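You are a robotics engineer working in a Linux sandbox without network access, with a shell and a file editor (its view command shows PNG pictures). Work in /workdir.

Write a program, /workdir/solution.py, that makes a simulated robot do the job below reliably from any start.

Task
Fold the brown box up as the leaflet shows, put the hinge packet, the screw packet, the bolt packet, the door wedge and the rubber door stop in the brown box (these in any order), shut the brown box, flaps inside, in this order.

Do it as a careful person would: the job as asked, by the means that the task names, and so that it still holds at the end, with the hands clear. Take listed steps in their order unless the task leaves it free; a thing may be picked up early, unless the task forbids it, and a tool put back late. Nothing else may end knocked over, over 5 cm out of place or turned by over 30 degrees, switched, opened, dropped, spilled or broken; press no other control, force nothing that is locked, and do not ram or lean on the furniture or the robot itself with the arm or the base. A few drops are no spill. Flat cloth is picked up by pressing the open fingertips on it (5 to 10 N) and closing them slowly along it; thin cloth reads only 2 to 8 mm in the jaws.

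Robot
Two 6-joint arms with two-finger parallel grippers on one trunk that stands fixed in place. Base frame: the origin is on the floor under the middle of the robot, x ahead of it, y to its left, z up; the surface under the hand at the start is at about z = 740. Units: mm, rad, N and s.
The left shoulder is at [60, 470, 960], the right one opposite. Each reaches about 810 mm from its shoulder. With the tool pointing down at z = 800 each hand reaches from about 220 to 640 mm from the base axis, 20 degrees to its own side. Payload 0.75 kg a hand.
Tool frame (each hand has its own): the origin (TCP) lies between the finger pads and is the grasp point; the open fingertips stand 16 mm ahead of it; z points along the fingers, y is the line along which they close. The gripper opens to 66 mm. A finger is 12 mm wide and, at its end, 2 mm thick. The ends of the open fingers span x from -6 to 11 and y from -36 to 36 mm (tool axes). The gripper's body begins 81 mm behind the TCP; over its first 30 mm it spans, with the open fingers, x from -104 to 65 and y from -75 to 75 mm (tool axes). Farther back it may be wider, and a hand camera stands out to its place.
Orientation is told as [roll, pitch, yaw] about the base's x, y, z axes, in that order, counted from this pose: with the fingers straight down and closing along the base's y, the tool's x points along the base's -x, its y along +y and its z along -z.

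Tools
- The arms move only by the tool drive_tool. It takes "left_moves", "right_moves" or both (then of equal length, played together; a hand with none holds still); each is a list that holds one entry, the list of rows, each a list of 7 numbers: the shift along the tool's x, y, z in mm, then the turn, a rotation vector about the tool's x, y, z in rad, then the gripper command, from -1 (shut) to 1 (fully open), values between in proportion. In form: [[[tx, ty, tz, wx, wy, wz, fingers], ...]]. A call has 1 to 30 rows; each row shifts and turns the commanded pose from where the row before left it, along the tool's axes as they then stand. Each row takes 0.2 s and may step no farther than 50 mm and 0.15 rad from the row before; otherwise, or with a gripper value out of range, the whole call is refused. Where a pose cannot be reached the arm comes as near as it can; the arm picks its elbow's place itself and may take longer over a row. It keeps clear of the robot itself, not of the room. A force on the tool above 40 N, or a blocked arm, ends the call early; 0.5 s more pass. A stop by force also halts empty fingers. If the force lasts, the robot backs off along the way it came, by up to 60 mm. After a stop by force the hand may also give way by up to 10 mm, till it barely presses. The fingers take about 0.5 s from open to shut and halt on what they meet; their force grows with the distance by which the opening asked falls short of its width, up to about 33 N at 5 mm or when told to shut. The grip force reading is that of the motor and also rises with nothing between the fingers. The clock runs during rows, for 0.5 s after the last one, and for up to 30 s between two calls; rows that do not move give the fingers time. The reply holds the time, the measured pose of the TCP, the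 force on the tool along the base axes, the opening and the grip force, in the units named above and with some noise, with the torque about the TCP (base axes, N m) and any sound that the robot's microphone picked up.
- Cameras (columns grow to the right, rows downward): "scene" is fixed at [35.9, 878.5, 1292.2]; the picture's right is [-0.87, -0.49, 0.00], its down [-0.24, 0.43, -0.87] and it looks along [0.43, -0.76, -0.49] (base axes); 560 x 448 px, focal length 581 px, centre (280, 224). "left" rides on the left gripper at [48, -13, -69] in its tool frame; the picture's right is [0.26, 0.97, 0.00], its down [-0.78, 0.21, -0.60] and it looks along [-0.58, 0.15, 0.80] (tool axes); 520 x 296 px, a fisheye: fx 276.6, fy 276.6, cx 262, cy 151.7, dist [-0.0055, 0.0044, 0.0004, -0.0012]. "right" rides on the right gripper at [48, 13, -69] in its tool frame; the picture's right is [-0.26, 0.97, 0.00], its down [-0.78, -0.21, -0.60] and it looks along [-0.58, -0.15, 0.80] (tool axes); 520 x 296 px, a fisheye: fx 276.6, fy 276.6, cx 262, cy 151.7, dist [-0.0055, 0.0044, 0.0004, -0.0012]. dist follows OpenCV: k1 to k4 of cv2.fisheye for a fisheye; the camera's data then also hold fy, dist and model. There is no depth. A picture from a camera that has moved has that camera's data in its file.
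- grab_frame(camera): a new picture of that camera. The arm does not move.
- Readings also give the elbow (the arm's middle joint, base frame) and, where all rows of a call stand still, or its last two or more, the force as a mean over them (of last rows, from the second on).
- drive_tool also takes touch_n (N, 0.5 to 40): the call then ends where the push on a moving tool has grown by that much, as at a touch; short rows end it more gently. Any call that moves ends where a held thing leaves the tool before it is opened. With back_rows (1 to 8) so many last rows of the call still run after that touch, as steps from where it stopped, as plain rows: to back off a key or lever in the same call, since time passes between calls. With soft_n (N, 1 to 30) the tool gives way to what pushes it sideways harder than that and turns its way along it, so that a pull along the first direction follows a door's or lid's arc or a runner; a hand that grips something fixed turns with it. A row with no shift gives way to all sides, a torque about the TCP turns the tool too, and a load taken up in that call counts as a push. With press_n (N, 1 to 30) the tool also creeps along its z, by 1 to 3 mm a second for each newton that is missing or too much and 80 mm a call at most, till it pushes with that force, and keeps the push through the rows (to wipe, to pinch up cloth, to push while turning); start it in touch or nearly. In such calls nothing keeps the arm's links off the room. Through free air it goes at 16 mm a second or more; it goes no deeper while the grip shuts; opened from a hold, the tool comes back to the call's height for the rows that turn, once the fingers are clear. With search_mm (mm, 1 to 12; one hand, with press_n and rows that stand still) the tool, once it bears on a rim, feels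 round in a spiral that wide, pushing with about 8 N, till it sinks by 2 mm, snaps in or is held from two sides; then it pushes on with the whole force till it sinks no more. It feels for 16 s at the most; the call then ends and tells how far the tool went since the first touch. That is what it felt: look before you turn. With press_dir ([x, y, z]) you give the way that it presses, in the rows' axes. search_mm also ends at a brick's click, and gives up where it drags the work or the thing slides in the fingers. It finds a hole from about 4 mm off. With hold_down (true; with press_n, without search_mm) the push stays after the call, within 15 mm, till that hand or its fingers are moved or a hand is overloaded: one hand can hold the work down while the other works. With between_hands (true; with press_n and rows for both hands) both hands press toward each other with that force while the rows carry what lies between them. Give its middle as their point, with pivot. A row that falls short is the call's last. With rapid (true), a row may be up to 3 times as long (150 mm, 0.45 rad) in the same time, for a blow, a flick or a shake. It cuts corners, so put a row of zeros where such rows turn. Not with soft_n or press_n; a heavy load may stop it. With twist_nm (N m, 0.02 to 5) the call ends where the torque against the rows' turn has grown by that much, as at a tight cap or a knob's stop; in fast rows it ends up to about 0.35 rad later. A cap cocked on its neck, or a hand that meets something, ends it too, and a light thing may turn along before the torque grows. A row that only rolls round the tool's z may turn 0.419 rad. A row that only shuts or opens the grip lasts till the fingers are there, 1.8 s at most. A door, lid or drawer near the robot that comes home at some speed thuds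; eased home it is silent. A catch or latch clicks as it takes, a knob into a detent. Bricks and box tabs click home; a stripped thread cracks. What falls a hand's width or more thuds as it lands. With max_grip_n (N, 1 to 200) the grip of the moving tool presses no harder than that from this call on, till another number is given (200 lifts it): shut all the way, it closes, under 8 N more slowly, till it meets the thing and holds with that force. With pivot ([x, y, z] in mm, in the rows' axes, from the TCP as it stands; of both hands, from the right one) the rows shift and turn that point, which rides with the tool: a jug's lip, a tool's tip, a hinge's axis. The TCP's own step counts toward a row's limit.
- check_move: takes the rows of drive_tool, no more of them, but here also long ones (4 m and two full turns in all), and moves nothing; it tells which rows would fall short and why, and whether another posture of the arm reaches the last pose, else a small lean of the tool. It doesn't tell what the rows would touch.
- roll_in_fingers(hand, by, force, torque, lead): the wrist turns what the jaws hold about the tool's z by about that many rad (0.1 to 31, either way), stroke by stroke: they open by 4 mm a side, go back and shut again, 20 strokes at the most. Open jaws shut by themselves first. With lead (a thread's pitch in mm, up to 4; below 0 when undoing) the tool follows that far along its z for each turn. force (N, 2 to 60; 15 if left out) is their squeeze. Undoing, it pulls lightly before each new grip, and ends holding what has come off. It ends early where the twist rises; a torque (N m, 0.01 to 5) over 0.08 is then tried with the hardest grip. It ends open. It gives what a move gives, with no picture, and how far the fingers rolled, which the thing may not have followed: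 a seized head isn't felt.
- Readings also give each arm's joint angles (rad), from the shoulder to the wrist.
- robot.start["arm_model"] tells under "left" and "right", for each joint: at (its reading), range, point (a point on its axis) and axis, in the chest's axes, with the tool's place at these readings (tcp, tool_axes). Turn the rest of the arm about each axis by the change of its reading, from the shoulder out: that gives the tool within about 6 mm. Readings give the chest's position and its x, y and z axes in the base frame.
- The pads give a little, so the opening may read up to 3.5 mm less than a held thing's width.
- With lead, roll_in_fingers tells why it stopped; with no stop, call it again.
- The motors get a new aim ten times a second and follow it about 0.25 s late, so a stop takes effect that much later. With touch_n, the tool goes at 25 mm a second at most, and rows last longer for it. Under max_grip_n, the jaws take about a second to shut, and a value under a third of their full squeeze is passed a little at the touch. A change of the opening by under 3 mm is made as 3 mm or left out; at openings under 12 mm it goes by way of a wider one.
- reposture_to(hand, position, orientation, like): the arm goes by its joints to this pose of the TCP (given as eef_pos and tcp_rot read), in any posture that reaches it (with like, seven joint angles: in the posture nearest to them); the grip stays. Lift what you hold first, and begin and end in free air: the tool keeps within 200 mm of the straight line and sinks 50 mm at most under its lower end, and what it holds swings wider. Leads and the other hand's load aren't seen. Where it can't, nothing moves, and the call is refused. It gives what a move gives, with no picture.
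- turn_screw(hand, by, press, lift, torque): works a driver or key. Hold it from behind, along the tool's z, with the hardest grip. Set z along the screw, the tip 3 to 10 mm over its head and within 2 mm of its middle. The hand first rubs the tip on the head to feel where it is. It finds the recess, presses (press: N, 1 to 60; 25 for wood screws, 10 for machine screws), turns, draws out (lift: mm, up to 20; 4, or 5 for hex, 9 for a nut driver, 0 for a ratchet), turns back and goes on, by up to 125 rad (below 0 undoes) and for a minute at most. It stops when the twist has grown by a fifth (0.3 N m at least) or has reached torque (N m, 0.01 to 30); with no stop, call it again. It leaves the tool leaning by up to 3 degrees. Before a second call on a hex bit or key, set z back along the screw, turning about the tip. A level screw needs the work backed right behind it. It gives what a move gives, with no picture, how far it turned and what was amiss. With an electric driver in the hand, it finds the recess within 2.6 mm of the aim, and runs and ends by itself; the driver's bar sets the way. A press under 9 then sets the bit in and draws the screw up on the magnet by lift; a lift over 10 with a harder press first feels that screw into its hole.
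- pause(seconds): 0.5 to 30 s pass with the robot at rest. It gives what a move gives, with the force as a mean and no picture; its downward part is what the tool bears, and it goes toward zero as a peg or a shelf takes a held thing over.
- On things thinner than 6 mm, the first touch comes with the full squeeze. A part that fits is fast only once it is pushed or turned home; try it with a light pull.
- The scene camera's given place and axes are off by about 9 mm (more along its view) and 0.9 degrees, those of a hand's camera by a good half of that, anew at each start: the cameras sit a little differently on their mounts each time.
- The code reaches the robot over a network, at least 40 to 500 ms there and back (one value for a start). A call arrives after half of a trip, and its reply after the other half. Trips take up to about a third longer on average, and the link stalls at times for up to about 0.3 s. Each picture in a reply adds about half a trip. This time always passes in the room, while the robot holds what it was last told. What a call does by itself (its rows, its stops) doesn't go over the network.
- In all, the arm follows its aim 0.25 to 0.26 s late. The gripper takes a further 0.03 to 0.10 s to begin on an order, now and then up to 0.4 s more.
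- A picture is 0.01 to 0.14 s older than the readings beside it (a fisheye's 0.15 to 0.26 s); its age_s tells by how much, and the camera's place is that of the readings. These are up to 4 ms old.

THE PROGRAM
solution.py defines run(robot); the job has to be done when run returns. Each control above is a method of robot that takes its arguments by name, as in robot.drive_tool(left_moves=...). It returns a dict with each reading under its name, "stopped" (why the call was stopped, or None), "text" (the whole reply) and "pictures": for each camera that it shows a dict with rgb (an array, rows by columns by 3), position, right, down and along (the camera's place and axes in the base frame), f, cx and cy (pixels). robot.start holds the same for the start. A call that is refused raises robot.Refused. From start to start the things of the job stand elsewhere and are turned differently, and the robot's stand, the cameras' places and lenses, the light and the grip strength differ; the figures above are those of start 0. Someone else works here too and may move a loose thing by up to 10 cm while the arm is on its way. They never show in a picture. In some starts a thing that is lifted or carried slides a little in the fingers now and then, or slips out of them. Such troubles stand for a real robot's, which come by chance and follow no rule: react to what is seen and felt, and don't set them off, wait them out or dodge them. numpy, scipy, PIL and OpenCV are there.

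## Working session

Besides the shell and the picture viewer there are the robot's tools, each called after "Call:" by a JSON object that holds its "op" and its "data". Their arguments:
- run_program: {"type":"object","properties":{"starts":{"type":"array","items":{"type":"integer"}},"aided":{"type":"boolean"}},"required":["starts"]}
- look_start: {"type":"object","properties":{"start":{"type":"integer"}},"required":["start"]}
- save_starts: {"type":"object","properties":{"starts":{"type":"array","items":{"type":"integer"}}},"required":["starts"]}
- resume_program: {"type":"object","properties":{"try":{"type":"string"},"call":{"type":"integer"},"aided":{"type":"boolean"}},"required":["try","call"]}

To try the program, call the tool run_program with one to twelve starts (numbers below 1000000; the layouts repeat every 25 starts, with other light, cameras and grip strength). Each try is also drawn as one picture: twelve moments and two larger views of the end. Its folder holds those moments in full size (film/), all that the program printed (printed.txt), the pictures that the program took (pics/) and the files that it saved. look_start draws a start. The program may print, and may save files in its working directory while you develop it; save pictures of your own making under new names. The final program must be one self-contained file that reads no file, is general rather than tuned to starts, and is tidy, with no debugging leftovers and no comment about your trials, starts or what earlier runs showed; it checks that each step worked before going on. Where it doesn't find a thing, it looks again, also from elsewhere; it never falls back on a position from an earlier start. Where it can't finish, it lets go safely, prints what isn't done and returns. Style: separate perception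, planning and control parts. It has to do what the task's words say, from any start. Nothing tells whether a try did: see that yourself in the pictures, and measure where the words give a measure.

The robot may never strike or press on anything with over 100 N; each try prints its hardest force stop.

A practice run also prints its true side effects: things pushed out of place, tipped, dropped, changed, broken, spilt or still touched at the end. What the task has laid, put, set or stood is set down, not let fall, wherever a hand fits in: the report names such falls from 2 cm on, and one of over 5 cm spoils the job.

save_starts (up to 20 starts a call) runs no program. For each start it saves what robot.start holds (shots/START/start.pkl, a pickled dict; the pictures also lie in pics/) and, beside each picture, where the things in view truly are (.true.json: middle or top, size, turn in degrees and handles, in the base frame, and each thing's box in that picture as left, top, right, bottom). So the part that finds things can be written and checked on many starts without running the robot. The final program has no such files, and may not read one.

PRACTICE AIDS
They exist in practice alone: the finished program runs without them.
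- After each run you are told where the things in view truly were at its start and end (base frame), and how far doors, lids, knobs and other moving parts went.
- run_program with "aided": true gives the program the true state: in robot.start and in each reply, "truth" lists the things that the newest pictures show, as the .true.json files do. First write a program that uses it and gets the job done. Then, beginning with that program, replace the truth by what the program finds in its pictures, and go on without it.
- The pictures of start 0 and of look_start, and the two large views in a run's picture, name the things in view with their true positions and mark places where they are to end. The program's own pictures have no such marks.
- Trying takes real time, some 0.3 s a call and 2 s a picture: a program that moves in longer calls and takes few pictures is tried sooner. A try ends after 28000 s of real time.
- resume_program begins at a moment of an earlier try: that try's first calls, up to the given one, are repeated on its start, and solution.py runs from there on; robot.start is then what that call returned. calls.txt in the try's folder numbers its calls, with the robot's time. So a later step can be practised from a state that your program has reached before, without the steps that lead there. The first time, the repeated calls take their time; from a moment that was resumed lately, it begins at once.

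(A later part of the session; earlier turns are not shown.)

```bash
cd /workdir; ls; wc -l src/*; cat mk.sh; cat pr.sh; cat dev/h3.py
```

```text
__pycache__
dev
mk.sh
mont.py
pics
pp.sh
pq.sh
pr.sh
ps.sh
runs
shots
show.py
solution.py
src
start0
v
  196 src/a_head.py
  173 src/c_model.py
  383 src/d_vision.py
  560 src/e_plan.py
  203 src/f_control.py
  487 src/h_job.py
 2002 total
#!/bin/bash
# mk.sh [harness] [python settings] [run folder pattern] [stage]
cd /workdir; cat src/*.py > dev/prog.py; cp dev/prog.py solution.py
if [ -n "$1" ]; then
 cat dev/$1.py >> solution.py; echo -e "CHEAT=False; UPTO=99; SKIP=(); STATE=None\n$2" >> solution.py
 [ -n "$3" ] && python3 - "$3" "$4" <<'P'
import sys,glob,pickle,base64
r=sorted(glob.glob('/workdir/runs/'+sys.argv[1]+'*'))[-1]; k=int(sys.argv[2]); n,b,*x=pickle.load(open(r+'/log.pkl','rb'))[1][k if k<20 else 1000+k]; k=x[0] if x else k
open('/workdir/solution.py','a').write('STATE=(%d,%d,%r)\n'%(k,n,base64.b64encode(b))); print(r,'call',n)
P
fi
python3 -m py_compile solution.py
#!/bin/bash
# pr.sh N : printed output of the last N runs
for r in $(ls -d /workdir/runs/* | tail -${1:-1}); do echo "#### $r"; grep -v '^$' $r/printed.txt | grep -v "^[0-9]* \(bolt\|screw\|rubber\|door\|hinge\)\|^\. " | sed 's/stopped in row/row/; s/; the commanded pose.*//; s/ None$//; s/\.\([] ]\)/\1/g; s/\[ */[/g; s/  */ /g' | cut -c1-${2:-170}; done


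# ---------------- dev harness
import pickle as _pk, base64 as _b64, time as _time, traceback as _tb, zlib as _zl
np.set_printoptions(precision=1,suppress=True,linewidth=200)
_S=dict(n=0,log=[],states={},T={},last=None,rows=0)
def _short(n): return ''.join(w[0] for w in n.split()).replace('lf','fl') if ' ' in n else n
def _truebox(things):
    A=[];B=[];ang={};yaw=None
    for t in things:
        n=t['name'].replace('brown box ','')
        if t['name']=='brown box': A.append((0,0));B.append(t['centre'][:2]); yaw=t['yaw']; tilt=t['tilt']
        if n in PANELS and 'now' in t: ang[n]=t['now']
    return (Pose.on_table(*B[0],yaw) if B else None),ang
class _Robot:
    def __init__(s,r): s.r=r; s.start=r.start; s.Refused=r.Refused
    def drive_tool(s,**k):
        r=s.r.drive_tool(**k); _S['n']+=1; _S['rows']+=len((k.get('left_moves') or k['right_moves'])[0]); _S['t']=r['t']
        if r['stopped'] or r.get('heard'): print('   !',_S['n'],str(r['stopped'])[:110],r.get('heard'))
        if r.get('truth'): _S['truth']=r['truth']
        _S['log'].append(('d',_S['n'],{a:b for a,b in r.items() if a not in('pictures','text','truth')}))
        return r
    def grab_frame(s,**k):
        r=s.r.grab_frame(**k); _S['n']+=1; _S['truth']=r.get('truth') or []; return r
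    def __getattr__(s,a):
        _S['n']+=1; return getattr(s.r,a)
_loc=locate_box
def locate_box(view,box,doubts,shift):
    t=_time.process_time(); f=_loc(view,box,doubts,shift); tb,ang=_truebox(_S['truth']); e=''
    if tb: d=tb.origin[:2]-f.box.pose.origin[:2]; e='d%s %.0f'%(d.round(),wrap(tb.yaw-f.box.pose.yaw))
    A=' '.join('%s%s %.0f/%s'%('*'*(n in doubts),_short(n),f.box.angles.get(n,0),'%.0f'%ang[n] if n in ang else '?') for n in NAMES if n in doubts or (n in ang and abs(ang[n]-f.box.angles.get(n,0))>3.5))
    print(_S['n'],view.arm.name[0],'%.0f,%.0f,%.0f'%(*f.box.pose.origin[:2],f.box.pose.yaw),e,'s%.2f/%d'%(f.support,f.count),A)
    _S['log'].append(('l',_S['n'],dict(pic=view.lens,arm=view.arm.name,errors=view.arm.errors.copy(),mount=tuple(view.arm.mount),box=(tuple(box.pose),box.angles),doubts=doubts,shift=shift,truth=_S['truth'],fit=(tuple(f.box.pose),f.box.angles))))
    if CHEAT and tb:
        bad={n:ang[n] for n in ang if abs(ang[n]-f.box.angles.get(n,0))>7}
        if bad: f=f._replace(box=Box(f.box.pose,{**f.box.angles,**bad}))
        if np.linalg.norm(d)>14: f=f._replace(box=Box(tb,f.box.angles))
        f=f._replace(support=1,count=99)
    return f
_ff=find_fitting
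def find_fitting(view,name,floor=TABLE):
    f=_ff(view,name,floor); T={t['name']:t for t in _S['truth']}.get(name)
    if f: print(_S['n'],name[:6],'%.0f,%.0f,%.0f'%(*f.pose.origin[:2],f.pose.yaw),*((T['centre'][:2]-f.pose.origin[:2],round((T['yaw']-f.pose.yaw+90)%180-90)) if T else ()),'' if f.stance is STANCES[name][0] else 'SIDE',round(DEBUG[-1],2))
    _S['log'].append(('f',_S['n'],dict(pic=view.lens,arm=view.arm.name,errors=view.arm.errors.copy(),mount=tuple(view.arm.mount),name=name,floor=floor,truth=_S['truth'])))
    return f
def _plain(x):
    if isinstance(x,Fitting): return ('F',x.name,[s is x.stance for s in STANCES[x.name]].index(True),tuple(x.pose))
    return x
def _dump(job):
    return _pk.dumps(dict(box=job.box and (tuple(job.box.pose),job.box.angles),near=job.near,holder=job.holder and job.holder.name,fit={k:_plain(v) for k,v in job.fittings.items()},packed=job.packed,clicks=job.rig.clicks,
      reply={k:v for k,v in job.rig.reply.items() if k not in('pictures','truth')},
      hands={h.name:(h.arm.errors,tuple(h.arm.mount),tuple(h.command),tuple(h.goal),h.lead) for h in job.rig.hands}))
def _load(robot,b):
    d=_pk.loads(b); robot.start={**robot.start,**d['reply']}
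    class R: start={**robot.start,'pictures':{h:dict(position=[0,0,0],right=X,down=Y,along=UP) for h in('left','right')}}
    job=Job(R); job.rig.robot=robot
    job.box=d['box'] and Box(Pose(*d['box'][0]),d['box'][1]); job.near=d['near']; job.holder=d['holder'] and getattr(job.rig,d['holder']); job.packed=d['packed']; job.rig.clicks=d['clicks']
    job.fittings={k:Fitting(k,STANCES[k][v[2]],Pose(*v[3])) for k,v in d['fit'].items()}
    for h in job.rig.hands:
        e,m,c,g,l=d['hands'][h.name]; h.arm.errors=e; h.arm.mount=Pose(*m); h.command=Pose(*c); h.goal=Goal(*g); h.lead=l
    return job
_look=Job.look
def _look2(job,*a,**k):
    _look(job,*a,**k); _S['states'][1000+_S['n']]=(_S['n'],_dump(job),_S['k'])
Job.look=_look2
def run(robot):
    robot=_Robot(robot); t0=_time.time(); print('start',_time.strftime('%H:%M:%S'))
    if STATE: job=_load(robot,_b64.b64decode(STATE[2])); k0=STATE[0]; _S['n']=STATE[1]
    else: job=Job(robot); k0=0
    try:
        for k,(name,step) in list(enumerate(job.steps()))[k0:UPTO]:
            _S['k']=k; _S['states'][k]=(_S['n'],_dump(job),k); print('==',k,name,'call',_S['n'],'t',_S.get('t'),'real',round(_time.time()-t0),'cpu',round(_time.process_time()))
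            if k not in SKIP: step()
        _S['states'][k+1]=(_S['n'],_dump(job),k+1)
        job.recover()
        print('== end call',_S['n'],'t',_S.get('t'),'real',round(_time.time()-t0),'cpu',round(_time.process_time()),'rows',_S['rows'])
    except Exception as e:
        print('FAILED',_S['n'],repr(e)); print(''.join(_tb.format_tb(e.__traceback__)[-3:]) if not isinstance(e,Trouble) else '')
        for c in ('scene','left','right'): robot.grab_frame(camera=c)
    _pk.dump((_S['log'],_S['states']),open('log.pkl','wb'))
    print('.'+' '*900+'.')
```

```bash
cd /workdir; cat src/a_head.py src/c_model.py
```

```text
"""Fold the cardboard box as its leaflet shows, pack the five door fittings and shut it.

The file has five parts: models (arm, box, fittings), perception, planning, control and the job.
Lengths are in mm, forces in N, hinge angles in degrees and joint angles in rad.
"""
import re
from collections import namedtuple

import cv2
import numpy as np
from scipy.ndimage import map_coordinates
from scipy.optimize import least_squares, minimize
from scipy.spatial.transform import Rotation

# ======================================================================================
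# Models
# ======================================================================================

TABLE = 740.0
X, Y, UP = np.eye(3)


class Trouble(Exception):
    """A step did not go as planned."""


class OutOfReach(Trouble):
    """No way was found for an arm to make a move."""


def vec(*values):
    return np.array(values, float)


def unit(v):
    return np.asarray(v, float) / np.linalg.norm(v)


def sin(degrees):
    return np.sin(np.radians(degrees))


def cos(degrees):
    return np.cos(np.radians(degrees))


def wrap(degrees):
    return (degrees + 180) % 360 - 180


def rotation(rotvec):
    return cv2.Rodrigues(np.array(rotvec, float))[0]


def rotvec_of(matrix):
    return Rotation.from_matrix(matrix).as_rotvec()


def turn(axis, degrees):
    return rotation(unit(axis) * np.radians(degrees))


def tool_axes(along, closing):
    """Axes of a tool whose fingers point along one direction and close nearest to another."""
    z = unit(along)
    y = unit(closing - z * np.dot(closing, z))
    return np.column_stack([np.cross(y, z), y, z])


def rolled(axes):
    """The same grasp with the hand rolled by half a turn."""
    return axes * [-1, -1, 1]


class Pose(namedtuple('Pose', 'origin axes')):
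    """A rigid placement."""

    @classmethod
    def on_table(cls, x, y, yaw):
        return cls(vec(x, y, TABLE), turn(UP, yaw))

    @property
    def yaw(self):
        return np.degrees(np.arctan2(self.axes[1, 0], self.axes[0, 0]))

    def outward(self, points):
        return np.asarray(points, float) @ self.axes.T + self.origin

    def inward(self, points):
        return (np.asarray(points, float) - self.origin) @ self.axes

    def then(self, inner):
        return Pose(self.outward(inner.origin), self.axes @ inner.axes)

    def inverse(self):
        return Pose(-self.origin @ self.axes, self.axes.T)

    def nudged(self, step):
        """Shifted by step[:3] and turned by the rotation vector step[3:], both in its own axes."""
        return self.then(Pose(step[:3], rotation(step[3:])))


BASE = Pose(np.zeros(3), np.eye(3))
TIP = vec(3, 0, 16)             # the middle between the fingertips, in the tool frame
OPEN = 66.0
DOWN = tool_axes(-UP, Y)


def _about_y(angle):
    c, s = np.cos(angle), np.sin(angle)
    return np.array([[c, 0, s], [0, 1, 0], [-s, 0, c]])


def _about_z(angle):
    c, s = np.cos(angle), np.sin(angle)
    return np.array([[c, -s, 0], [s, c, 0], [0, 0, 1]])


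class Arm:
    """Kinematics of one arm, with the errors of its readings and of its camera's mount."""

    UPPER, FOREARM, HAND = vec(59.55, 0, 300), 300.0, 199.8
    LOWEST = vec(-3.054, -1.815, 0.035, -3.054, -1.8326, -3.054)
    HIGHEST = vec(3.054, 1.2217, 3.1067, 3.054, 2.199, 3.054)

    def __init__(self, name):
        self.name, self.side = name, 1 if name == 'left' else -1
        self.shoulder = vec(60, 470 * self.side, 960)
        self.mount = None
        self.errors = np.zeros(16)      # 6 joint offsets, 4 sags under gravity, 6 of the mount

    def chain(self, q):
        """The tool's pose, and a point on each joint's axis with its direction."""
        s = -self.side
        waist = _about_z(s * q[0])
        upper = waist @ _about_y(q[1])
        fore = upper @ _about_y(q[2])
        roll = fore @ _about_z(s * q[3])
        bend = roll @ _about_y(q[4])
        tool = bend @ _about_z(s * q[5])
        elbow = self.shoulder + upper @ self.UPPER
        wrist = elbow + fore[:, 2] * self.FOREARM
        points = np.array([self.shoulder, self.shoulder, elbow, wrist, wrist, wrist])
        axes = np.array([s * waist[:, 2], waist[:, 1], upper[:, 1], s * fore[:, 2], roll[:, 1], s * bend[:, 2]])
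        return Pose(wrist + tool[:, 2] * self.HAND, tool), points, axes

    def forward(self, q):
        return self.chain(q)[0]

    def jacobian(self, q):
        tool, points, axes = self.chain(q)
        return np.vstack([np.cross(axes, tool.origin - points).T, axes.T])

    def stretch(self, tool):
        """Distance from the shoulder to the wrist."""
        return np.linalg.norm(tool.origin - tool.axes[:, 2] * self.HAND - self.shoulder)

    def inverse(self, tool):
        """Joint angles for a tool pose; the arm stretched toward it if it is too far."""
        s = -self.side
        wrist = tool.origin - tool.axes[:, 2] * self.HAND - self.shoulder
        upper, crank = np.linalg.norm(self.UPPER), np.arctan2(self.UPPER[0], self.UPPER[2])
        elbow = np.arccos(np.clip((wrist @ wrist - upper ** 2 - self.FOREARM ** 2) / (2 * upper * self.FOREARM), -1, 1))
        waist = np.arctan2(wrist[1], wrist[0])
        lift = (np.arctan2(np.hypot(*wrist[:2]), wrist[2]) - crank
                - np.arctan2(self.FOREARM * np.sin(elbow), upper + self.FOREARM * np.cos(elbow)))
        m = (_about_z(waist) @ _about_y(lift + elbow + crank)).T @ tool.axes
        return vec(s * waist, lift, elbow + crank, s * np.arctan2(m[1, 2], m[0, 2]),
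                   np.arccos(np.clip(m[2, 2], -1, 1)), s * np.arctan2(m[2, 1], -m[2, 0]))

    def gravity(self, q):
        """Rough torques (N m) of the arm's own weight."""
        tool, points, axes = self.chain(q)
        shoulder, elbow, wrist = points[1:4]
        torque = np.zeros(6)
        for kg, centre, last in ((1.0, 0.3 * shoulder + 0.7 * elbow, 2), (0.8, (elbow + wrist) / 2, 3),
                                 (0.9, wrist + 80 * tool.axes[:, 2], 6)):
            lever = centre - points[:last]
            torque[:last] += 0.00981 * kg * (lever[:, 0] * axes[:last, 1] - lever[:, 1] * axes[:last, 0])
        return torque

    def misreading(self, q):
        """How far the true joint angles lie from the ones read."""
        return self.errors[:6] + np.r_[0, self.errors[6:10], 0] * self.gravity(q)

    def true_tool(self, q):
        return self.forward(q + self.misreading(q))

    def true_camera(self, q):
        return self.true_tool(q).then(self.mount.nudged(self.errors[10:]))

    def joints_for(self, tool):
        """The readings at which the tool truly has this pose."""
        q = self.inverse(tool)
        return q - self.misreading(q - self.errors[:6])


# The box frame has its origin on the table under the middle of the base, y toward the lid, z up.
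CARD = 1.4                      # half the card's thickness; the hinges lie at this height
SIDE_X, END_Y, EAR_Y, WALL = 106.55, 81.55, 78.2, 48.05
WING_X, LID = 102.0, 153.15
Panel = namedtuple('Panel', 'parent hinge outward outline')


def sided(kind, sign):
    return ('right ' if sign > 0 else 'left ') + kind


def _panels():
    """The flat blank: each panel's parent, hinge, direction away from the hinge and convex outline."""
    def band(y0, half0, y1, half1):
        return [(-half0, y0), (half0, y0), (half1, y1), (-half1, y1)]

    panels = {
        'base': (None, (0, 0), (0, 1), band(-END_Y, SIDE_X, END_Y, SIDE_X)),
        'front wall': ('base', (0, -END_Y), (0, -1), band(-END_Y, 108, -129.6, 108)),
        'wall top': ('front wall', (0, -129.6), (0, -1), band(-129.6, 105, -136.3, 105)),
        'inner wall': ('wall top', (0, -136.3), (0, -1), band(-136.3, 104.6, -181, 102)),
        'back wall': ('base', (0, END_Y), (0, 1), band(END_Y, 108, 129.6, 108)),
        'lid': ('back wall', (0, 129.6), (0, 1), band(129.6, WING_X, 282.7, WING_X)),
        'lid flap': ('lid', (0, 282.7), (0, 1), band(282.7, 97, 322, 86)),
    }
    for s in (1, -1):
        side = sided('side', s)
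        for name, parent, hinge, outward, outline in (
                ('side', 'base', (SIDE_X, 0), (1, 0), [(SIDE_X, -EAR_Y), (154.8, -EAR_Y), (154.8, EAR_Y), (SIDE_X, EAR_Y)]),
                ('front ear', side, (132, -EAR_Y), (0, -1),
                 [(110.6, -EAR_Y), (153.3, -EAR_Y), (153.3, -117), (143.8, -137), (110.6, -137)]),
                ('back ear', side, (132, EAR_Y), (0, 1),
                 [(110.6, EAR_Y), (153.3, EAR_Y), (153.3, 112.3), (143.2, 132.4), (110.6, 132.4)]),
                ('lid wing', 'lid', (WING_X, 206), (1, 0),
                 [(WING_X, 135.2), (112, 137.5), (122, 146), (132, 160), (142.3, 179.2), (142.3, 259.8), (WING_X, 275.2)]),
                ('tab', 'inner wall', (60, -181), (0, -1), [(43, -181), (77, -181), (77, -184.2), (43, -184.2)])):
            panels[sided(name, s)] = (parent, (s * hinge[0], hinge[1]), (s * outward[0], outward[1]),
                                      [(s * x, y) for x, y in outline])
    return {name: Panel(parent, vec(*hinge, 0), vec(*outward, 0), np.c_[outline, np.zeros(len(outline))])
            for name, (parent, hinge, outward, outline) in panels.items()}


PANELS = _panels()
NAMES = list(PANELS)


def _outline_edges(panel):
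    """Each edge of a panel as (start, end, outward normal)."""
    for a, b in zip(panel.outline, np.roll(panel.outline, -1, 0)):
        normal = unit(np.cross(b - a, UP))
        yield a, b, normal * np.sign(normal @ (a - panel.outline.mean(0)))


def _panel_planes():
    """Each panel as nine half-spaces n . p <= d; the first two are its faces."""
    planes = []
    for panel in PANELS.values():
        own = [np.r_[UP, CARD], np.r_[-UP, CARD]] + [np.r_[n, n @ a] for a, _, n in _outline_edges(panel)]
        planes.append(own + [own[-1]] * (9 - len(own)))
    return np.array(planes)


def _edge_samples(spacing=5.0):
    """Points along the edges of both faces of every panel: panel index, point, tangent, lies on a crease."""
    samples = []
    for index, panel in enumerate(PANELS.values()):
        for a, b, normal in _outline_edges(panel):
            length = np.linalg.norm(b - a) - 4
            crease = normal @ panel.outward < -0.999 and re.search('side|front wall|back wall|lid', NAMES[index])
            count = int(length / spacing) if length > spacing else 0
            for along in 2 + (np.arange(count) + 0.5) / max(count, 1) * length:
                samples += [(index, a + unit(b - a) * along + UP * z, unit(b - a), bool(crease)) for z in (CARD, -CARD)]
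    return [np.array(column) for column in zip(*samples)]


PLANES = _panel_planes()
EDGE_PANEL, EDGE_POINT, EDGE_TANGENT, EDGE_CREASE = _edge_samples()


def family(names):
    """The named panels and all that hang on them."""
    found = set(names)
    for name, panel in PANELS.items():
        if panel.parent in found:
            found.add(name)
    return found


class Shape:
    """The panels in the box frame for given hinge angles."""

    def __init__(self, angles):
        self.places = {'base': Pose(UP * CARD, np.eye(3))}
        for name, panel in list(PANELS.items())[1:]:
            self.places[name] = self.places[panel.parent]
            if angles.get(name, 0):
                fold = turn(vec(panel.outward[1], -panel.outward[0], 0), angles[name])
                self.places[name] = self.places[name].then(Pose(panel.hinge - fold @ panel.hinge, fold))
        self.origins, self.axes = (np.array(column) for column in zip(*self.places.values()))

    def edge_points(self, chosen):
        panels = EDGE_PANEL[chosen]
        return np.einsum('nij,nj->ni', self.axes[panels], EDGE_POINT[chosen]) + self.origins[panels]

    def edge_tangents(self, chosen):
        return np.einsum('nij,nj->ni', self.axes[EDGE_PANEL[chosen]], EDGE_TANGENT[chosen])

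    def trace(self, eye, points):
        """What the rays from the eye through the points meet first: panel index or -1, distance, normal.

        Cut edges that do not face upward look dark and count as nothing.
        """
        rays = (points - eye) / np.linalg.norm(points - eye, axis=1, keepdims=True)
        normals = np.einsum('kij,kpj->kpi', self.axes, PLANES[..., :3])
        room = PLANES[..., 3] + np.einsum('kpi,ki->kp', normals, self.origins - eye)
        rate = (rays @ normals.reshape(-1, 3).T).reshape(len(rays), *room.shape)
        reach = room / np.where(np.abs(rate) < 1e-9, 1e-9, rate)
        entries = np.where(rate < 0, reach, -np.inf)
        face, entry = entries.argmax(2), entries.max(2)
        normal = normals[np.arange(len(NAMES)), face]
        met = (entry > 0) & (entry < np.where(rate >= 0, reach, np.inf).min(2)) & ((face < 2) | (normal[..., 2] > 0.3))
        entry = np.where(met, entry, np.inf)
        ray, first = np.arange(len(rays)), entry.argmin(1)
        return np.where(met.any(1), first, -1), entry[ray, first], normal[ray, first]


Box = namedtuple('Box', 'pose angles')


# A stance is one way for a fitting to lie: its corners, long along x, and where along x it is best held.
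Stance = namedtuple('Stance', 'corners hold')


def _block(length, width, height):
    return Stance(np.array([(x * length / 2, y * width / 2, z * height)
                            for x in (-1, 1) for y in (-1, 1) for z in (0, 1)]), 0.0)


def _packet(length, width, height):
    return [_block(length, width, height), _block(length, height, width)]


def _wedge():
    profile = [(-42, 0), (42, 0), (42, 2.5), (-28, 20), (-42, 20)]
    return [Stance(np.array([(x, y, z) for x, z in profile for y in (-15, 15)], float), -14.0)] + [
        Stance(np.array([(x, way * (y - 10), z) for x, y in profile for z in (0, 30)], float), -33.0) for way in (1, -1)]


def _puck():
    rings = np.array([(r * cos(a), r * sin(a), z) for a in range(0, 360, 15) for r, z in ((19, 0), (19, 16), (16.5, 20))])
    return [Stance(rings, 0.0), Stance(rings[:, [0, 2, 1]] + (0, -10, 19), 0.0)]


STANCES = {'hinge packet': _packet(84, 44, 19), 'screw packet': _packet(56, 40, 20), 'bolt packet': _packet(80, 32, 19),
           'door wedge': _wedge(), 'rubber door stop': _puck()}
PACKETS = [name for name in STANCES if 'packet' in name]


class Fitting(namedtuple('Fitting', 'name stance pose')):
    """One of the things to be packed, as it lies."""

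    @property
    def corners(self):
        return self.pose.outward(self.stance.corners)

    @property
    def size(self):
        return np.ptp(self.stance.corners, axis=0)

    @property
    def is_round(self):
        return abs(self.size[0] - self.size[1]) < 1
```

```bash
cd /workdir; cat src/f_control.py
```

```text
# ======================================================================================
# Control
# ======================================================================================

class Blocked(Trouble):
    """A move was stopped by force or fell short."""


class Slipped(Trouble):
    """The carried thing left the fingers."""


class Hand:
    """Plays scripts on one arm, allowing for its misreadings, its give and its friction."""

    STIFFNESS = vec(75, 250, 220, 50, 50, 20)                       # N m / rad
    FRICTION = vec(3.3, 1.1, 9, 2.8, 2.4, 6.4) / 1000               # rad by which a moving joint trails
    FRICTION_BY_LOAD = vec(0, 1.4, 0, 0, 0, 0) / 1000               # rad / N m
    DROOP = vec(0, -1.9, -3.4, -11.6, -11.7, 0) / 1000              # rad / N m
    FIRST_LEAD = vec(-2, -10, -9, 0, -1.5, 1.7) / 1000

    def __init__(self, rig, name):
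        self.rig, self.name, self.arm = rig, name, Arm(name)
        self.carrying = False
        self.lead = np.zeros(6)
        self.goal = Goal(None, None, TIP, None, OPEN)
        self.resync()
        self.command = self.arm.forward(self.joints + self.FIRST_LEAD)

    def reading(self, what):
        return self.rig.reply[f'{self.name}_{what}']

    @property
    def read_pose(self):
        axes = Rotation.from_euler('xyz', self.reading('tcp_rot')).as_matrix() * [-1, 1, -1]
        return Pose(vec(*self.reading('eef_pos')), axes)

    @property
    def joints(self):
        return self.arm.inverse(self.read_pose)

    @property
    def tool(self):
        return self.arm.true_tool(self.joints)

    @property
    def miss(self):
        """How far the hand is off its goal."""
        return self.tool.outward(self.goal.offset) - self.goal.point

    def resync(self):
        """Start afresh from where the hand is."""
        self.queue, self.command = [], self.read_pose
        self.adopt()

    def adopt(self):
        """Take the present pose as the goal."""
        self.goal = self.goal._replace(point=self.tool.outward(self.goal.offset), axes=self.tool.axes, force=np.zeros(3))

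    def script(self, frame=BASE):
        """A script that goes on from the present goal."""
        goal = self.goal
        return Script(frame, frame.inward(goal.point), frame.axes.T @ goal.axes, goal.opening, goal.offset,
                      goal.force @ frame.axes)

    def _queue(self, goal):
        q = self.arm.joints_for(tool_of(goal))
        load = self.arm.gravity(q)
        friction = (self.FRICTION + self.FRICTION_BY_LOAD * np.abs(load)) * np.interp(-goal.force[2], (4, 12), (1, 0.35))
        self.lead = np.clip(self.lead + 2 * (q - self.arm.joints_for(tool_of(self.goal))), -friction, friction)
        wrench = np.r_[goal.force, np.cross(goal.axes @ goal.offset, goal.force)] / 1000
        give = self.arm.jacobian(q).T @ wrench / self.STIFFNESS
        self.queue.append((self.arm.forward(q + give + self.lead + self.DROOP * load), goal.opening))
        self.goal = goal

    def _travel(self, goal):
        """Queue a move along a straight line in the joints, lifted where the fingertips would dip."""
        start, end, opening = tool_of(self.goal), tool_of(goal), self.goal.opening
        q0, q1 = self.arm.inverse(start), self.arm.inverse(end)
        angle = max(np.linalg.norm(rotvec_of(start.axes.T @ end.axes)), np.abs(q1 - q0).max())
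        count = int(np.ceil(max(np.linalg.norm(end.origin - start.origin) / 38, angle / 0.13) - 1e-3))
        heights = start.outward(TIP)[2], end.outward(TIP)[2]
        for k in range(1, count):
            tool = self.arm.forward(q0 + (q1 - q0) * k / count)
            tip = tool.outward(TIP)
            tip[2] = max(tip[2], np.interp(k, (0, count), heights))
            tip[0] = np.clip(tip[0], min(280, start.origin[0], end.origin[0]), np.inf)
            self._queue(Goal(tip, tool.axes, TIP, np.zeros(3), np.interp(k, (0, min(count, 4)), (opening, goal.opening))))
        if count or opening != goal.opening:
            self._queue(goal)

    def prepare(self, script):
        """Queue a script that has no calls of its own."""
        self._travel(script.steps[0])
        for goal in script.goals[1:]:
            self._queue(goal)

    def play(self, script):
        self._travel(script.steps[0])
        for step in script.steps[1:]:
            if isinstance(step, Goal):
                self._queue(step)
            else:
                self.rig.run(**step.options)
                if step.correction == 'place':
                    self.settle()
                elif step.correction == 'force':
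                    self.bear()
        self.rig.run()

    def settle(self):
        """Learn from where the hand has come to rest how far its command is off."""
        for _ in range(3):
            far = np.linalg.norm(self.miss) > 4
            error = self.joints - self.arm.joints_for(tool_of(self.goal))
            self.command = self.arm.forward(self.arm.inverse(self.command) + error * (0.9 if far else 0.6))
            if not far:
                return
            self._queue(self.goal)
            self.rig.run()

    def bear(self):
        """Learn from the force that the hand feels how far its command is off in the direction of its push."""
        way = unit(self.goal.force)
        lacking = np.clip(way @ (self.goal.force + self.reading('contact_force')) + 2, -8, 8)
        q = self.arm.inverse(self.command)
        self.command = self.arm.forward(q - self.arm.jacobian(q)[:3].T @ way * lacking / 1000 / self.STIFFNESS)

    def rows(self, waypoints):
        """Rows of drive_tool that lead from the commanded pose through the waypoints."""
        rows, at = [], self.command
        for pose, opening in waypoints:
            step = at.inverse().then(pose)
            rows.append([*map(float, step.origin), *map(float, rotvec_of(step.axes)),
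                         float(np.clip(opening / 33 - 1, -1, 1))])
            at = pose
        return rows

    def view(self):
        picture = self.rig.robot.grab_frame(camera=self.name)['pictures'][self.name]
        return View(picture, self.arm, self.reading('width'))


class Rig:
    """Both hands and the link to the robot."""

    def __init__(self, robot):
        self.robot, self.reply = robot, robot.start
        self.clicks = 0
        self.left, self.right = self.hands = Hand(self, 'left'), Hand(self, 'right')
        for hand in self.hands:
            hand.arm.mount = hand.read_pose.inverse().then(stated_camera(robot.start['pictures'][hand.name]))

    @staticmethod
    def _within_row_limits(hands):
        """The hands' queues, of one length, split where a step is too long for one row."""
        length = max(len(hand.queue) for hand in hands)
        paths = [[] for _ in hands]
        for k in range(length):
            ends = [hand.queue[min(k, len(hand.queue) - 1)] for hand in hands]
            starts = [path[-1][0] if path else hand.command for hand, path in zip(hands, paths)]
            steps = [(end.origin - start.origin, rotvec_of(start.axes.T @ end.axes))
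                     for start, (end, _) in zip(starts, ends)]
            parts = int(max(max(np.linalg.norm(shift) / 49, np.linalg.norm(twist) / 0.148) for shift, twist in steps)) + 1
            for path, start, (shift, twist), (_, opening) in zip(paths, starts, steps, ends):
                path += [(Pose(start.origin + shift * u, start.axes @ rotation(twist * u)), opening)
                         for u in np.arange(1, parts + 1) / parts]
        return paths

    def run(self, max_grip_n=200, **options):
        """Play what the hands have queued."""
        hands = [hand for hand in self.hands if hand.queue]
        while any(hand.queue for hand in hands):
            paths = self._within_row_limits(hands)
            moves = {f'{hand.name}_moves': [hand.rows(path[:30])] for hand, path in zip(hands, paths)}
            self.reply = self.robot.drive_tool(**moves, max_grip_n=max_grip_n, **options)
            self.clicks += str(self.reply.get('heard', '')).count('click')
            stop = self.reply['stopped']
            if stop:
                lost = 'left the tool' in stop
                if not lost or any(hand.carrying for hand in hands):
                    for hand in hands:
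                        hand.resync()
                    raise (Slipped if lost else Blocked)(stop)
                done = int(re.search(r'row (\d+)', stop).group(1))
                for hand, path in zip(hands, paths):
                    hand.command, hand.queue = hand.read_pose, path[min(done, len(path) - 1):]
                continue
            for hand, path in zip(hands, paths):
                hand.command, hand.queue = path[:30][-1][0], path[30:]
            short = [f'{key}: {value}' for key, value in self.reply.items() if 'out of reach' in key]
            if short:
                for hand in hands:
                    hand.resync()
                raise Blocked(short[0])

    def together(self, scripts):
        """Play a script for each hand at the same time."""
        for hand, script in scripts.items():
            hand.prepare(script)
        self.run()
```

```bash
cd /workdir; sed -n 1,300p src/e_plan.py
```

```text
# ======================================================================================
# Planning
# ======================================================================================

Goal = namedtuple('Goal', 'point axes offset force opening')
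Call = namedtuple('Call', 'correction options')
TUCKED = 108                    # the angle at which the flap of the lid passes behind the front wall


def tool_of(goal):
    return Pose(goal.point - goal.axes @ goal.offset, goal.axes)


class Script:
    """Rows for one hand, cut into calls. It begins with a pose that the hand reaches through free air.

    Each row puts the point `offset` of the tool at `point` and has it push with `force`.
    They are given in the script's frame and kept in the base frame.
    """

    def __init__(self, frame, point, axes, opening=OPEN, offset=TIP, force=(0, 0, 0)):
        self.frame, self.steps = frame, []
        self._add(Goal(vec(*point), axes, vec(*offset), vec(*force), opening))

    def _add(self, goal):
        self.last, frame = goal, self.frame
        self.steps.append(goal._replace(point=frame.outward(goal.point), axes=frame.axes @ goal.axes,
                                        force=frame.axes @ goal.force))

    def to(self, point=None, axes=None, opening=None, force=None, offset=None, pace=1.0, rows=1):
        """A straight move; what is left out stays as it is."""
        old = self.last
        new = Goal(*(was if wanted is None else np.array(wanted, float)
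                     for was, wanted in zip(old, (point, axes, offset, force, opening))))
        twist = rotvec_of(old.axes.T @ new.axes)
        length = max(np.linalg.norm(new.point - old.point), np.linalg.norm(new.offset - old.offset))
        count = int(np.ceil(max(rows, length / (35 * pace), np.linalg.norm(twist) / (0.131 * pace),
                                np.linalg.norm(new.force - old.force) / 4) - 0.05))
        for u in np.arange(1, count + 1) / count:
            self._add(Goal(*(a + (b - a) * u for a, b in zip(old, new)))._replace(axes=old.axes @ rotation(twist * u)))
        return self

    def by(self, shift, **how):
        return self.to(self.last.point + shift, **how)

    def grip(self):
        return self.to(opening=0, rows=3).to(rows=2).call()

    def call(self, **options):
        self.steps.append(Call(None, options))
        return self

    def settle(self):
        """End the call and correct the hand's aim by where it has come to rest, which is in free air."""
        self.steps.append(Call('place', {}))
        return self

    def bear(self):
        """End the call and correct the hand's aim by the force that it feels."""
        self.steps.append(Call('force', {}))
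        return self

    @property
    def goals(self):
        return [step for step in self.steps if isinstance(step, Goal)]


# ---- What the arms can reach

GRIPPER_BODY = np.array([(x, y * s, -81.0) for x, y in ((20, 75), (-20, 75), (65, 35), (-104, 30)) for s in (1, -1)])
JOINT_MARGIN = vec(0.05, 0.02, 0.05, 0.08, 0.08, 0.08)


def joint_path(arm, script):
    """The joint angles along a script, or None if the arm cannot follow it."""
    path = []
    for goal in script.goals:
        tool = tool_of(goal)
        q = arm.inverse(tool) - arm.errors[:6]
        x, _, z = tool.outward(GRIPPER_BODY).T
        off_trunk = (x > np.where(z < 960, 180, 145)).all()
        off_leaflet = (x < max(595, goal.point[0]) + 0.45 * (z - TABLE)).all()
        smooth = q[4] > 0.17 and (not path or np.abs(q - path[-1]).max() < 0.5)
        if not (arm.stretch(tool) < 588 and off_trunk and off_leaflet and smooth
                and (q > arm.LOWEST + JOINT_MARGIN).all() and (q < arm.HIGHEST - JOINT_MARGIN).all()):
            return None
        path.append(q)


def choose(arm, write, orientations, both_rolls=True, roll=0.0, then=lambda script: script):
    """The script for the first orientation that the arm can follow, with the wrist rolled nearest to `roll`.

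    `then` adds what has to be possible afterwards.
    """
    for axes in orientations:
        paths = [(joint_path(arm, then(write(each))), each) for each in (axes, rolled(axes))[:1 + both_rolls]]
        efforts = [(np.abs(path[:, 5] - roll).max(), each) for path, each in paths if path is not None]
        if efforts:
            return write(min(efforts, key=lambda pair: pair[0])[1])
    raise OutOfReach(f'the {arm.name} hand cannot reach')


def swung(axes, most, step=4):
    """An orientation, then ever farther swung about the line along which the fingers close."""
    return [turn(axes[:, 1], angle) @ axes for angle in sorted(np.arange(-most, most + 1, step), key=abs)]


def leaned(arm, frame, point, axes, most, step=4):
    """An orientation, then ever more leaning toward the shoulder or away from the trunk."""
    ways = [np.cross(UP, way) @ frame.axes for way in (arm.shoulder - frame.outward(point), X)]
    return [axes] + [turn(way, angle) @ axes for angle in range(step, most + 1, step) for way in ways]


def fingertip(axes, way, opening):
    """The lowest corner of the fingertip that lies toward `way`, in the tool frame."""
    return TIP + (-np.clip(axes[2, 0] * 100, -5, 5), np.sign(axes[:, 1] @ way) * (opening / 2 + 1), 0)


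def aim_camera(arm, frame, target, distance, axes):
    sight = axes @ unit((-0.38, 0.15 * arm.side, 1))
    return Script(frame, target - sight * distance + axes @ (TIP - arm.mount.origin), axes).to().call()


def plan_look(arm, frame, target, axes, distance, roll=0.0, both_rolls=True):
    orientations = leaned(arm, frame, target, axes, 40)
    return choose(arm, lambda each: aim_camera(arm, frame, target, distance, each), orientations, both_rolls, roll)


def plan_calibration(arm, blank, count):
    """Views of the flat blank from many sides and with many rolls of the wrist."""
    random, views = np.random.default_rng(0), []
    for spin in (0, -90, 90, -170, -45, 45, -135, 0, -90, 90)[:count]:
        for _ in range(200):
            axes = turn(X, random.uniform(-35, 35)) @ turn(Y, random.uniform(-35, 35)) @ turn(UP, spin * arm.side) @ DOWN
            target = blank.outward((random.uniform(-70, 70), random.uniform(-110, 240), 0))
            script = aim_camera(arm, BASE, target, random.uniform(220, 330), axes)
            path, (x, _, z) = joint_path(arm, script), script.last.point
            if path is not None and 260 < x < 520 and z > TABLE + 80 and path[0, 4] > 0.35:
                views.append((path[0, 5], script))
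                break
    return [script for _, script in sorted(views, key=lambda pair: pair[0])]


# ---- Folding

Flap = namedtuple('Flap', 'hinge outward length')


def flap_of(name, along):
    """A flap of the lying blank, with the point of its hinge at which it is worked."""
    panel = PANELS[name]
    if name == 'wall top':
        return Flap(vec(along, -132, 0), panel.outward, 49.0)
    hinge = panel.hinge + np.abs(np.cross(panel.outward, UP)) * along
    return Flap(hinge, panel.outward, ((panel.outline - hinge) @ panel.outward).max())


def rest_after(peak):
    """The angle to which a crease springs back."""
    return 0.63 * (peak - 17.5) + 1.3


def reach_of(flap, angle):
    """How far the flap's edge stands out beyond its crease, seen from above."""
    return flap.length * cos(angle) + CARD * sin(angle)


def stand_for(flap, angle):
    """How far behind the crease the inner finger stands, so that the outer one comes down beside the flap."""
    return min(flap.length + 6, OPEN - 5 - reach_of(flap, angle))


def crease_stroke(length, angle, stand, peak):
    """One finger stands on the card behind the crease while the other lifts the flap by its edge and bends it.

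    Returns (tilt of the hand, angle of the flap, opening) for the part in which the edge sticks to the finger,
    and for the part in which it slides.
    """
    def state(tilt, bend):
        if bend <= 90 + tilt:
            return tilt, bend, length * cos(bend - tilt) + CARD * sin(bend - tilt) + stand * cos(tilt) - CARD * sin(tilt)
        return tilt, bend, (CARD + stand * sin(bend) + CARD * cos(bend)) / sin(bend - tilt)

    sticking, sliding = [], []
    for tilt in np.linspace(0, 38, 9):
        bend = tilt + np.degrees(np.arcsin(min(1, sin(angle) + stand / length * sin(tilt))))
        sticking.append(state(tilt, bend))
        if bend - tilt >= 56:
            end = peak if stand > 0.72 * length else min(peak, 132)
            for bend in np.linspace(bend, end, int(max(0, end - bend) / 8) + 2)[1:]:
                tilt = max(tilt, min(38, bend - 65)) if bend < 140 else np.interp(bend, (140, 155, 178), (38, 32, 7))
                sliding.append(state(tilt, bend))
            break
    return sticking, sliding


def add_stroke(script, flap, angle, stand, peak):
    """Go on from a pinch: bend the flap, let go of it and lift the hand."""
    spot, level = script.last.point, script.last.axes
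    sticking, sliding = crease_stroke(flap.length, angle, stand, peak)

    def hand(tilt, opening, squeeze=0):
        return dict(axes=turn(np.cross(flap.outward, UP), tilt) @ level, opening=max(0, opening - squeeze),
                    offset=fingertip(level, -flap.outward, opening))

    for tilt, _, opening in sticking[1:]:
        script.to(**hand(tilt, opening, 8), pace=0.65)
    script.call(max_grip_n=12 if angle < 12 else 10)
    for tilt, _, opening in sliding:
        script.to(**hand(tilt, opening, 2), pace=0.46, rows=2)
    if sliding:
        script.to(rows=2).call(max_grip_n=18)
    tilt, _, opening = (sticking + sliding)[-1]
    script.to(**hand(tilt, opening + 4), force=-12 * UP)
    for tilt, _, opening in [state for state in sliding[-2::-1] if state[1] > 130]:
        script.to(**hand(tilt, opening + 4), pace=0.6)
    script.to(**hand(min(tilt, 20), OPEN), rows=5).to(**hand(4, OPEN), force=-2 * UP)
    return script.to(spot + UP * 5, force=0 * UP).to(spot + UP * 70).call()


def plan_pinch(arm, frame, flap, angle, peak):
    """Stand one finger behind a crease and close the other on the flap's edge, so that a stroke can follow."""
    stand = stand_for(flap, angle)
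    spot, width = flap.hinge - flap.outward * (stand + 1) + UP * 2 * CARD, stand + reach_of(flap, angle)

    def write(axes):
        axes = turn(np.cross(flap.outward, UP), -2.2 if angle < 12 else 0) @ axes
        script = Script(frame, spot + UP * 60, axes, offset=fingertip(axes, -flap.outward, OPEN))
        script.to(spot + UP * 14).settle().to(spot, force=-2 * UP, pace=0.15).to(force=-18 * UP).to().bear()
        script.to(opening=width - (14 if angle < 33 else 8), offset=fingertip(axes, -flap.outward, width))
        return script.call(max_grip_n=12 if angle < 12 else 10)

    return choose(arm, write, swung(tool_axes(-UP, flap.outward), 40),
                  then=lambda script: add_stroke(script, flap, angle, stand, peak))


def plan_hold(arm, frame, y, away, opening=OPEN):
    """Press the card onto the table with a hand that leans away, its camera toward the other hand."""
    spot = vec(0, y, 2 * CARD)
    axes = tool_axes(-UP - away, X)
    axes = axes if axes[:, 0] @ away < 0 else rolled(axes)

    def write(axes):
        script = Script(frame, spot + UP * 90, axes, opening, TIP + X * 4).to(spot + UP * 18).settle()
        return script.to(spot, force=-2 * UP, pace=0.15).to(force=-15 * UP).to().call()

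    return choose(arm, write, swung(axes, 16), both_rolls=False)


def plan_overbend(arm, frame, flap, angle):
    """Sweep a standing wall as far inward as it goes, with the outer finger."""
    hinge, radius, peak = flap.hinge + UP * CARD, 42, 168

    def ray(bend):
        return flap.outward * cos(bend) + UP * sin(bend)

    def contact(bend):
        if bend >= 90:
            return hinge + ray(bend) * radius - ray(bend + 90) * CARD
        return hinge + ray(bend) * flap.length - ray(bend + 90) * CARD - UP * (flap.length - radius)

    def write(axes):
        beside = contact(angle) + flap.outward * 10
        script = Script(frame, beside + UP * 50, axes, offset=fingertip(axes, flap.outward, OPEN - 2))
        script.to(beside + UP * 22).settle().to(beside, pace=0.35).to(contact(angle), pace=0.17)
        for bend in np.linspace(angle, peak, int((peak - angle) / 6) + 2)[1:]:
            force = 4.8 * min(1, (bend - angle) / 65) + np.interp(bend, (140, 165), (0, 13.2))
            script.to(contact(bend), force=ray(bend + 90) * force)
        script.to(rows=3).call()
        for bend in np.linspace(peak, 105, 8)[1:]:
            script.to(contact(bend), force=0 * UP)
        return script.to(contact(95) + flap.outward * 12).by(UP * 50).call()

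    return choose(arm, write, swung(tool_axes(-UP, flap.outward), 40))


def plan_ear(arm, box, side, end, peak):
    """Pinch an ear of a standing side, swing it in beyond its place and bring it back."""
    name = sided('back ear' if end > 0 else 'front ear', side)
    hinge = vec(side * (SIDE_X + 32 * cos(box.angles[sided('side', side)])), end * EAR_Y, 33)
    angle = box.angles.get(name, 0)

    def write(axes):
        def at(bend):
            swing = turn(UP, bend * side * end)
            return hinge + swing @ Y * end * 38, swing @ axes

        point, entry = at(angle)
        script = Script(box.pose, point + UP * 60, entry, 40).to(point + UP * 32).settle().to(point, pace=0.4).grip()
        for bend in np.linspace(angle, peak, int((peak - angle) / 7.5) + 2)[1:]:
            script.to(*at(bend))
        script.to(rows=2).call()
        for bend in np.linspace(peak, 88, 12)[1:]:
            script.to(*at(bend))
        return script.to(opening=30, rows=3).by(UP * 60).call()

    return choose(arm, write, leaned(arm, box.pose, hinge, tool_axes(-UP, X), 3, 3))
```

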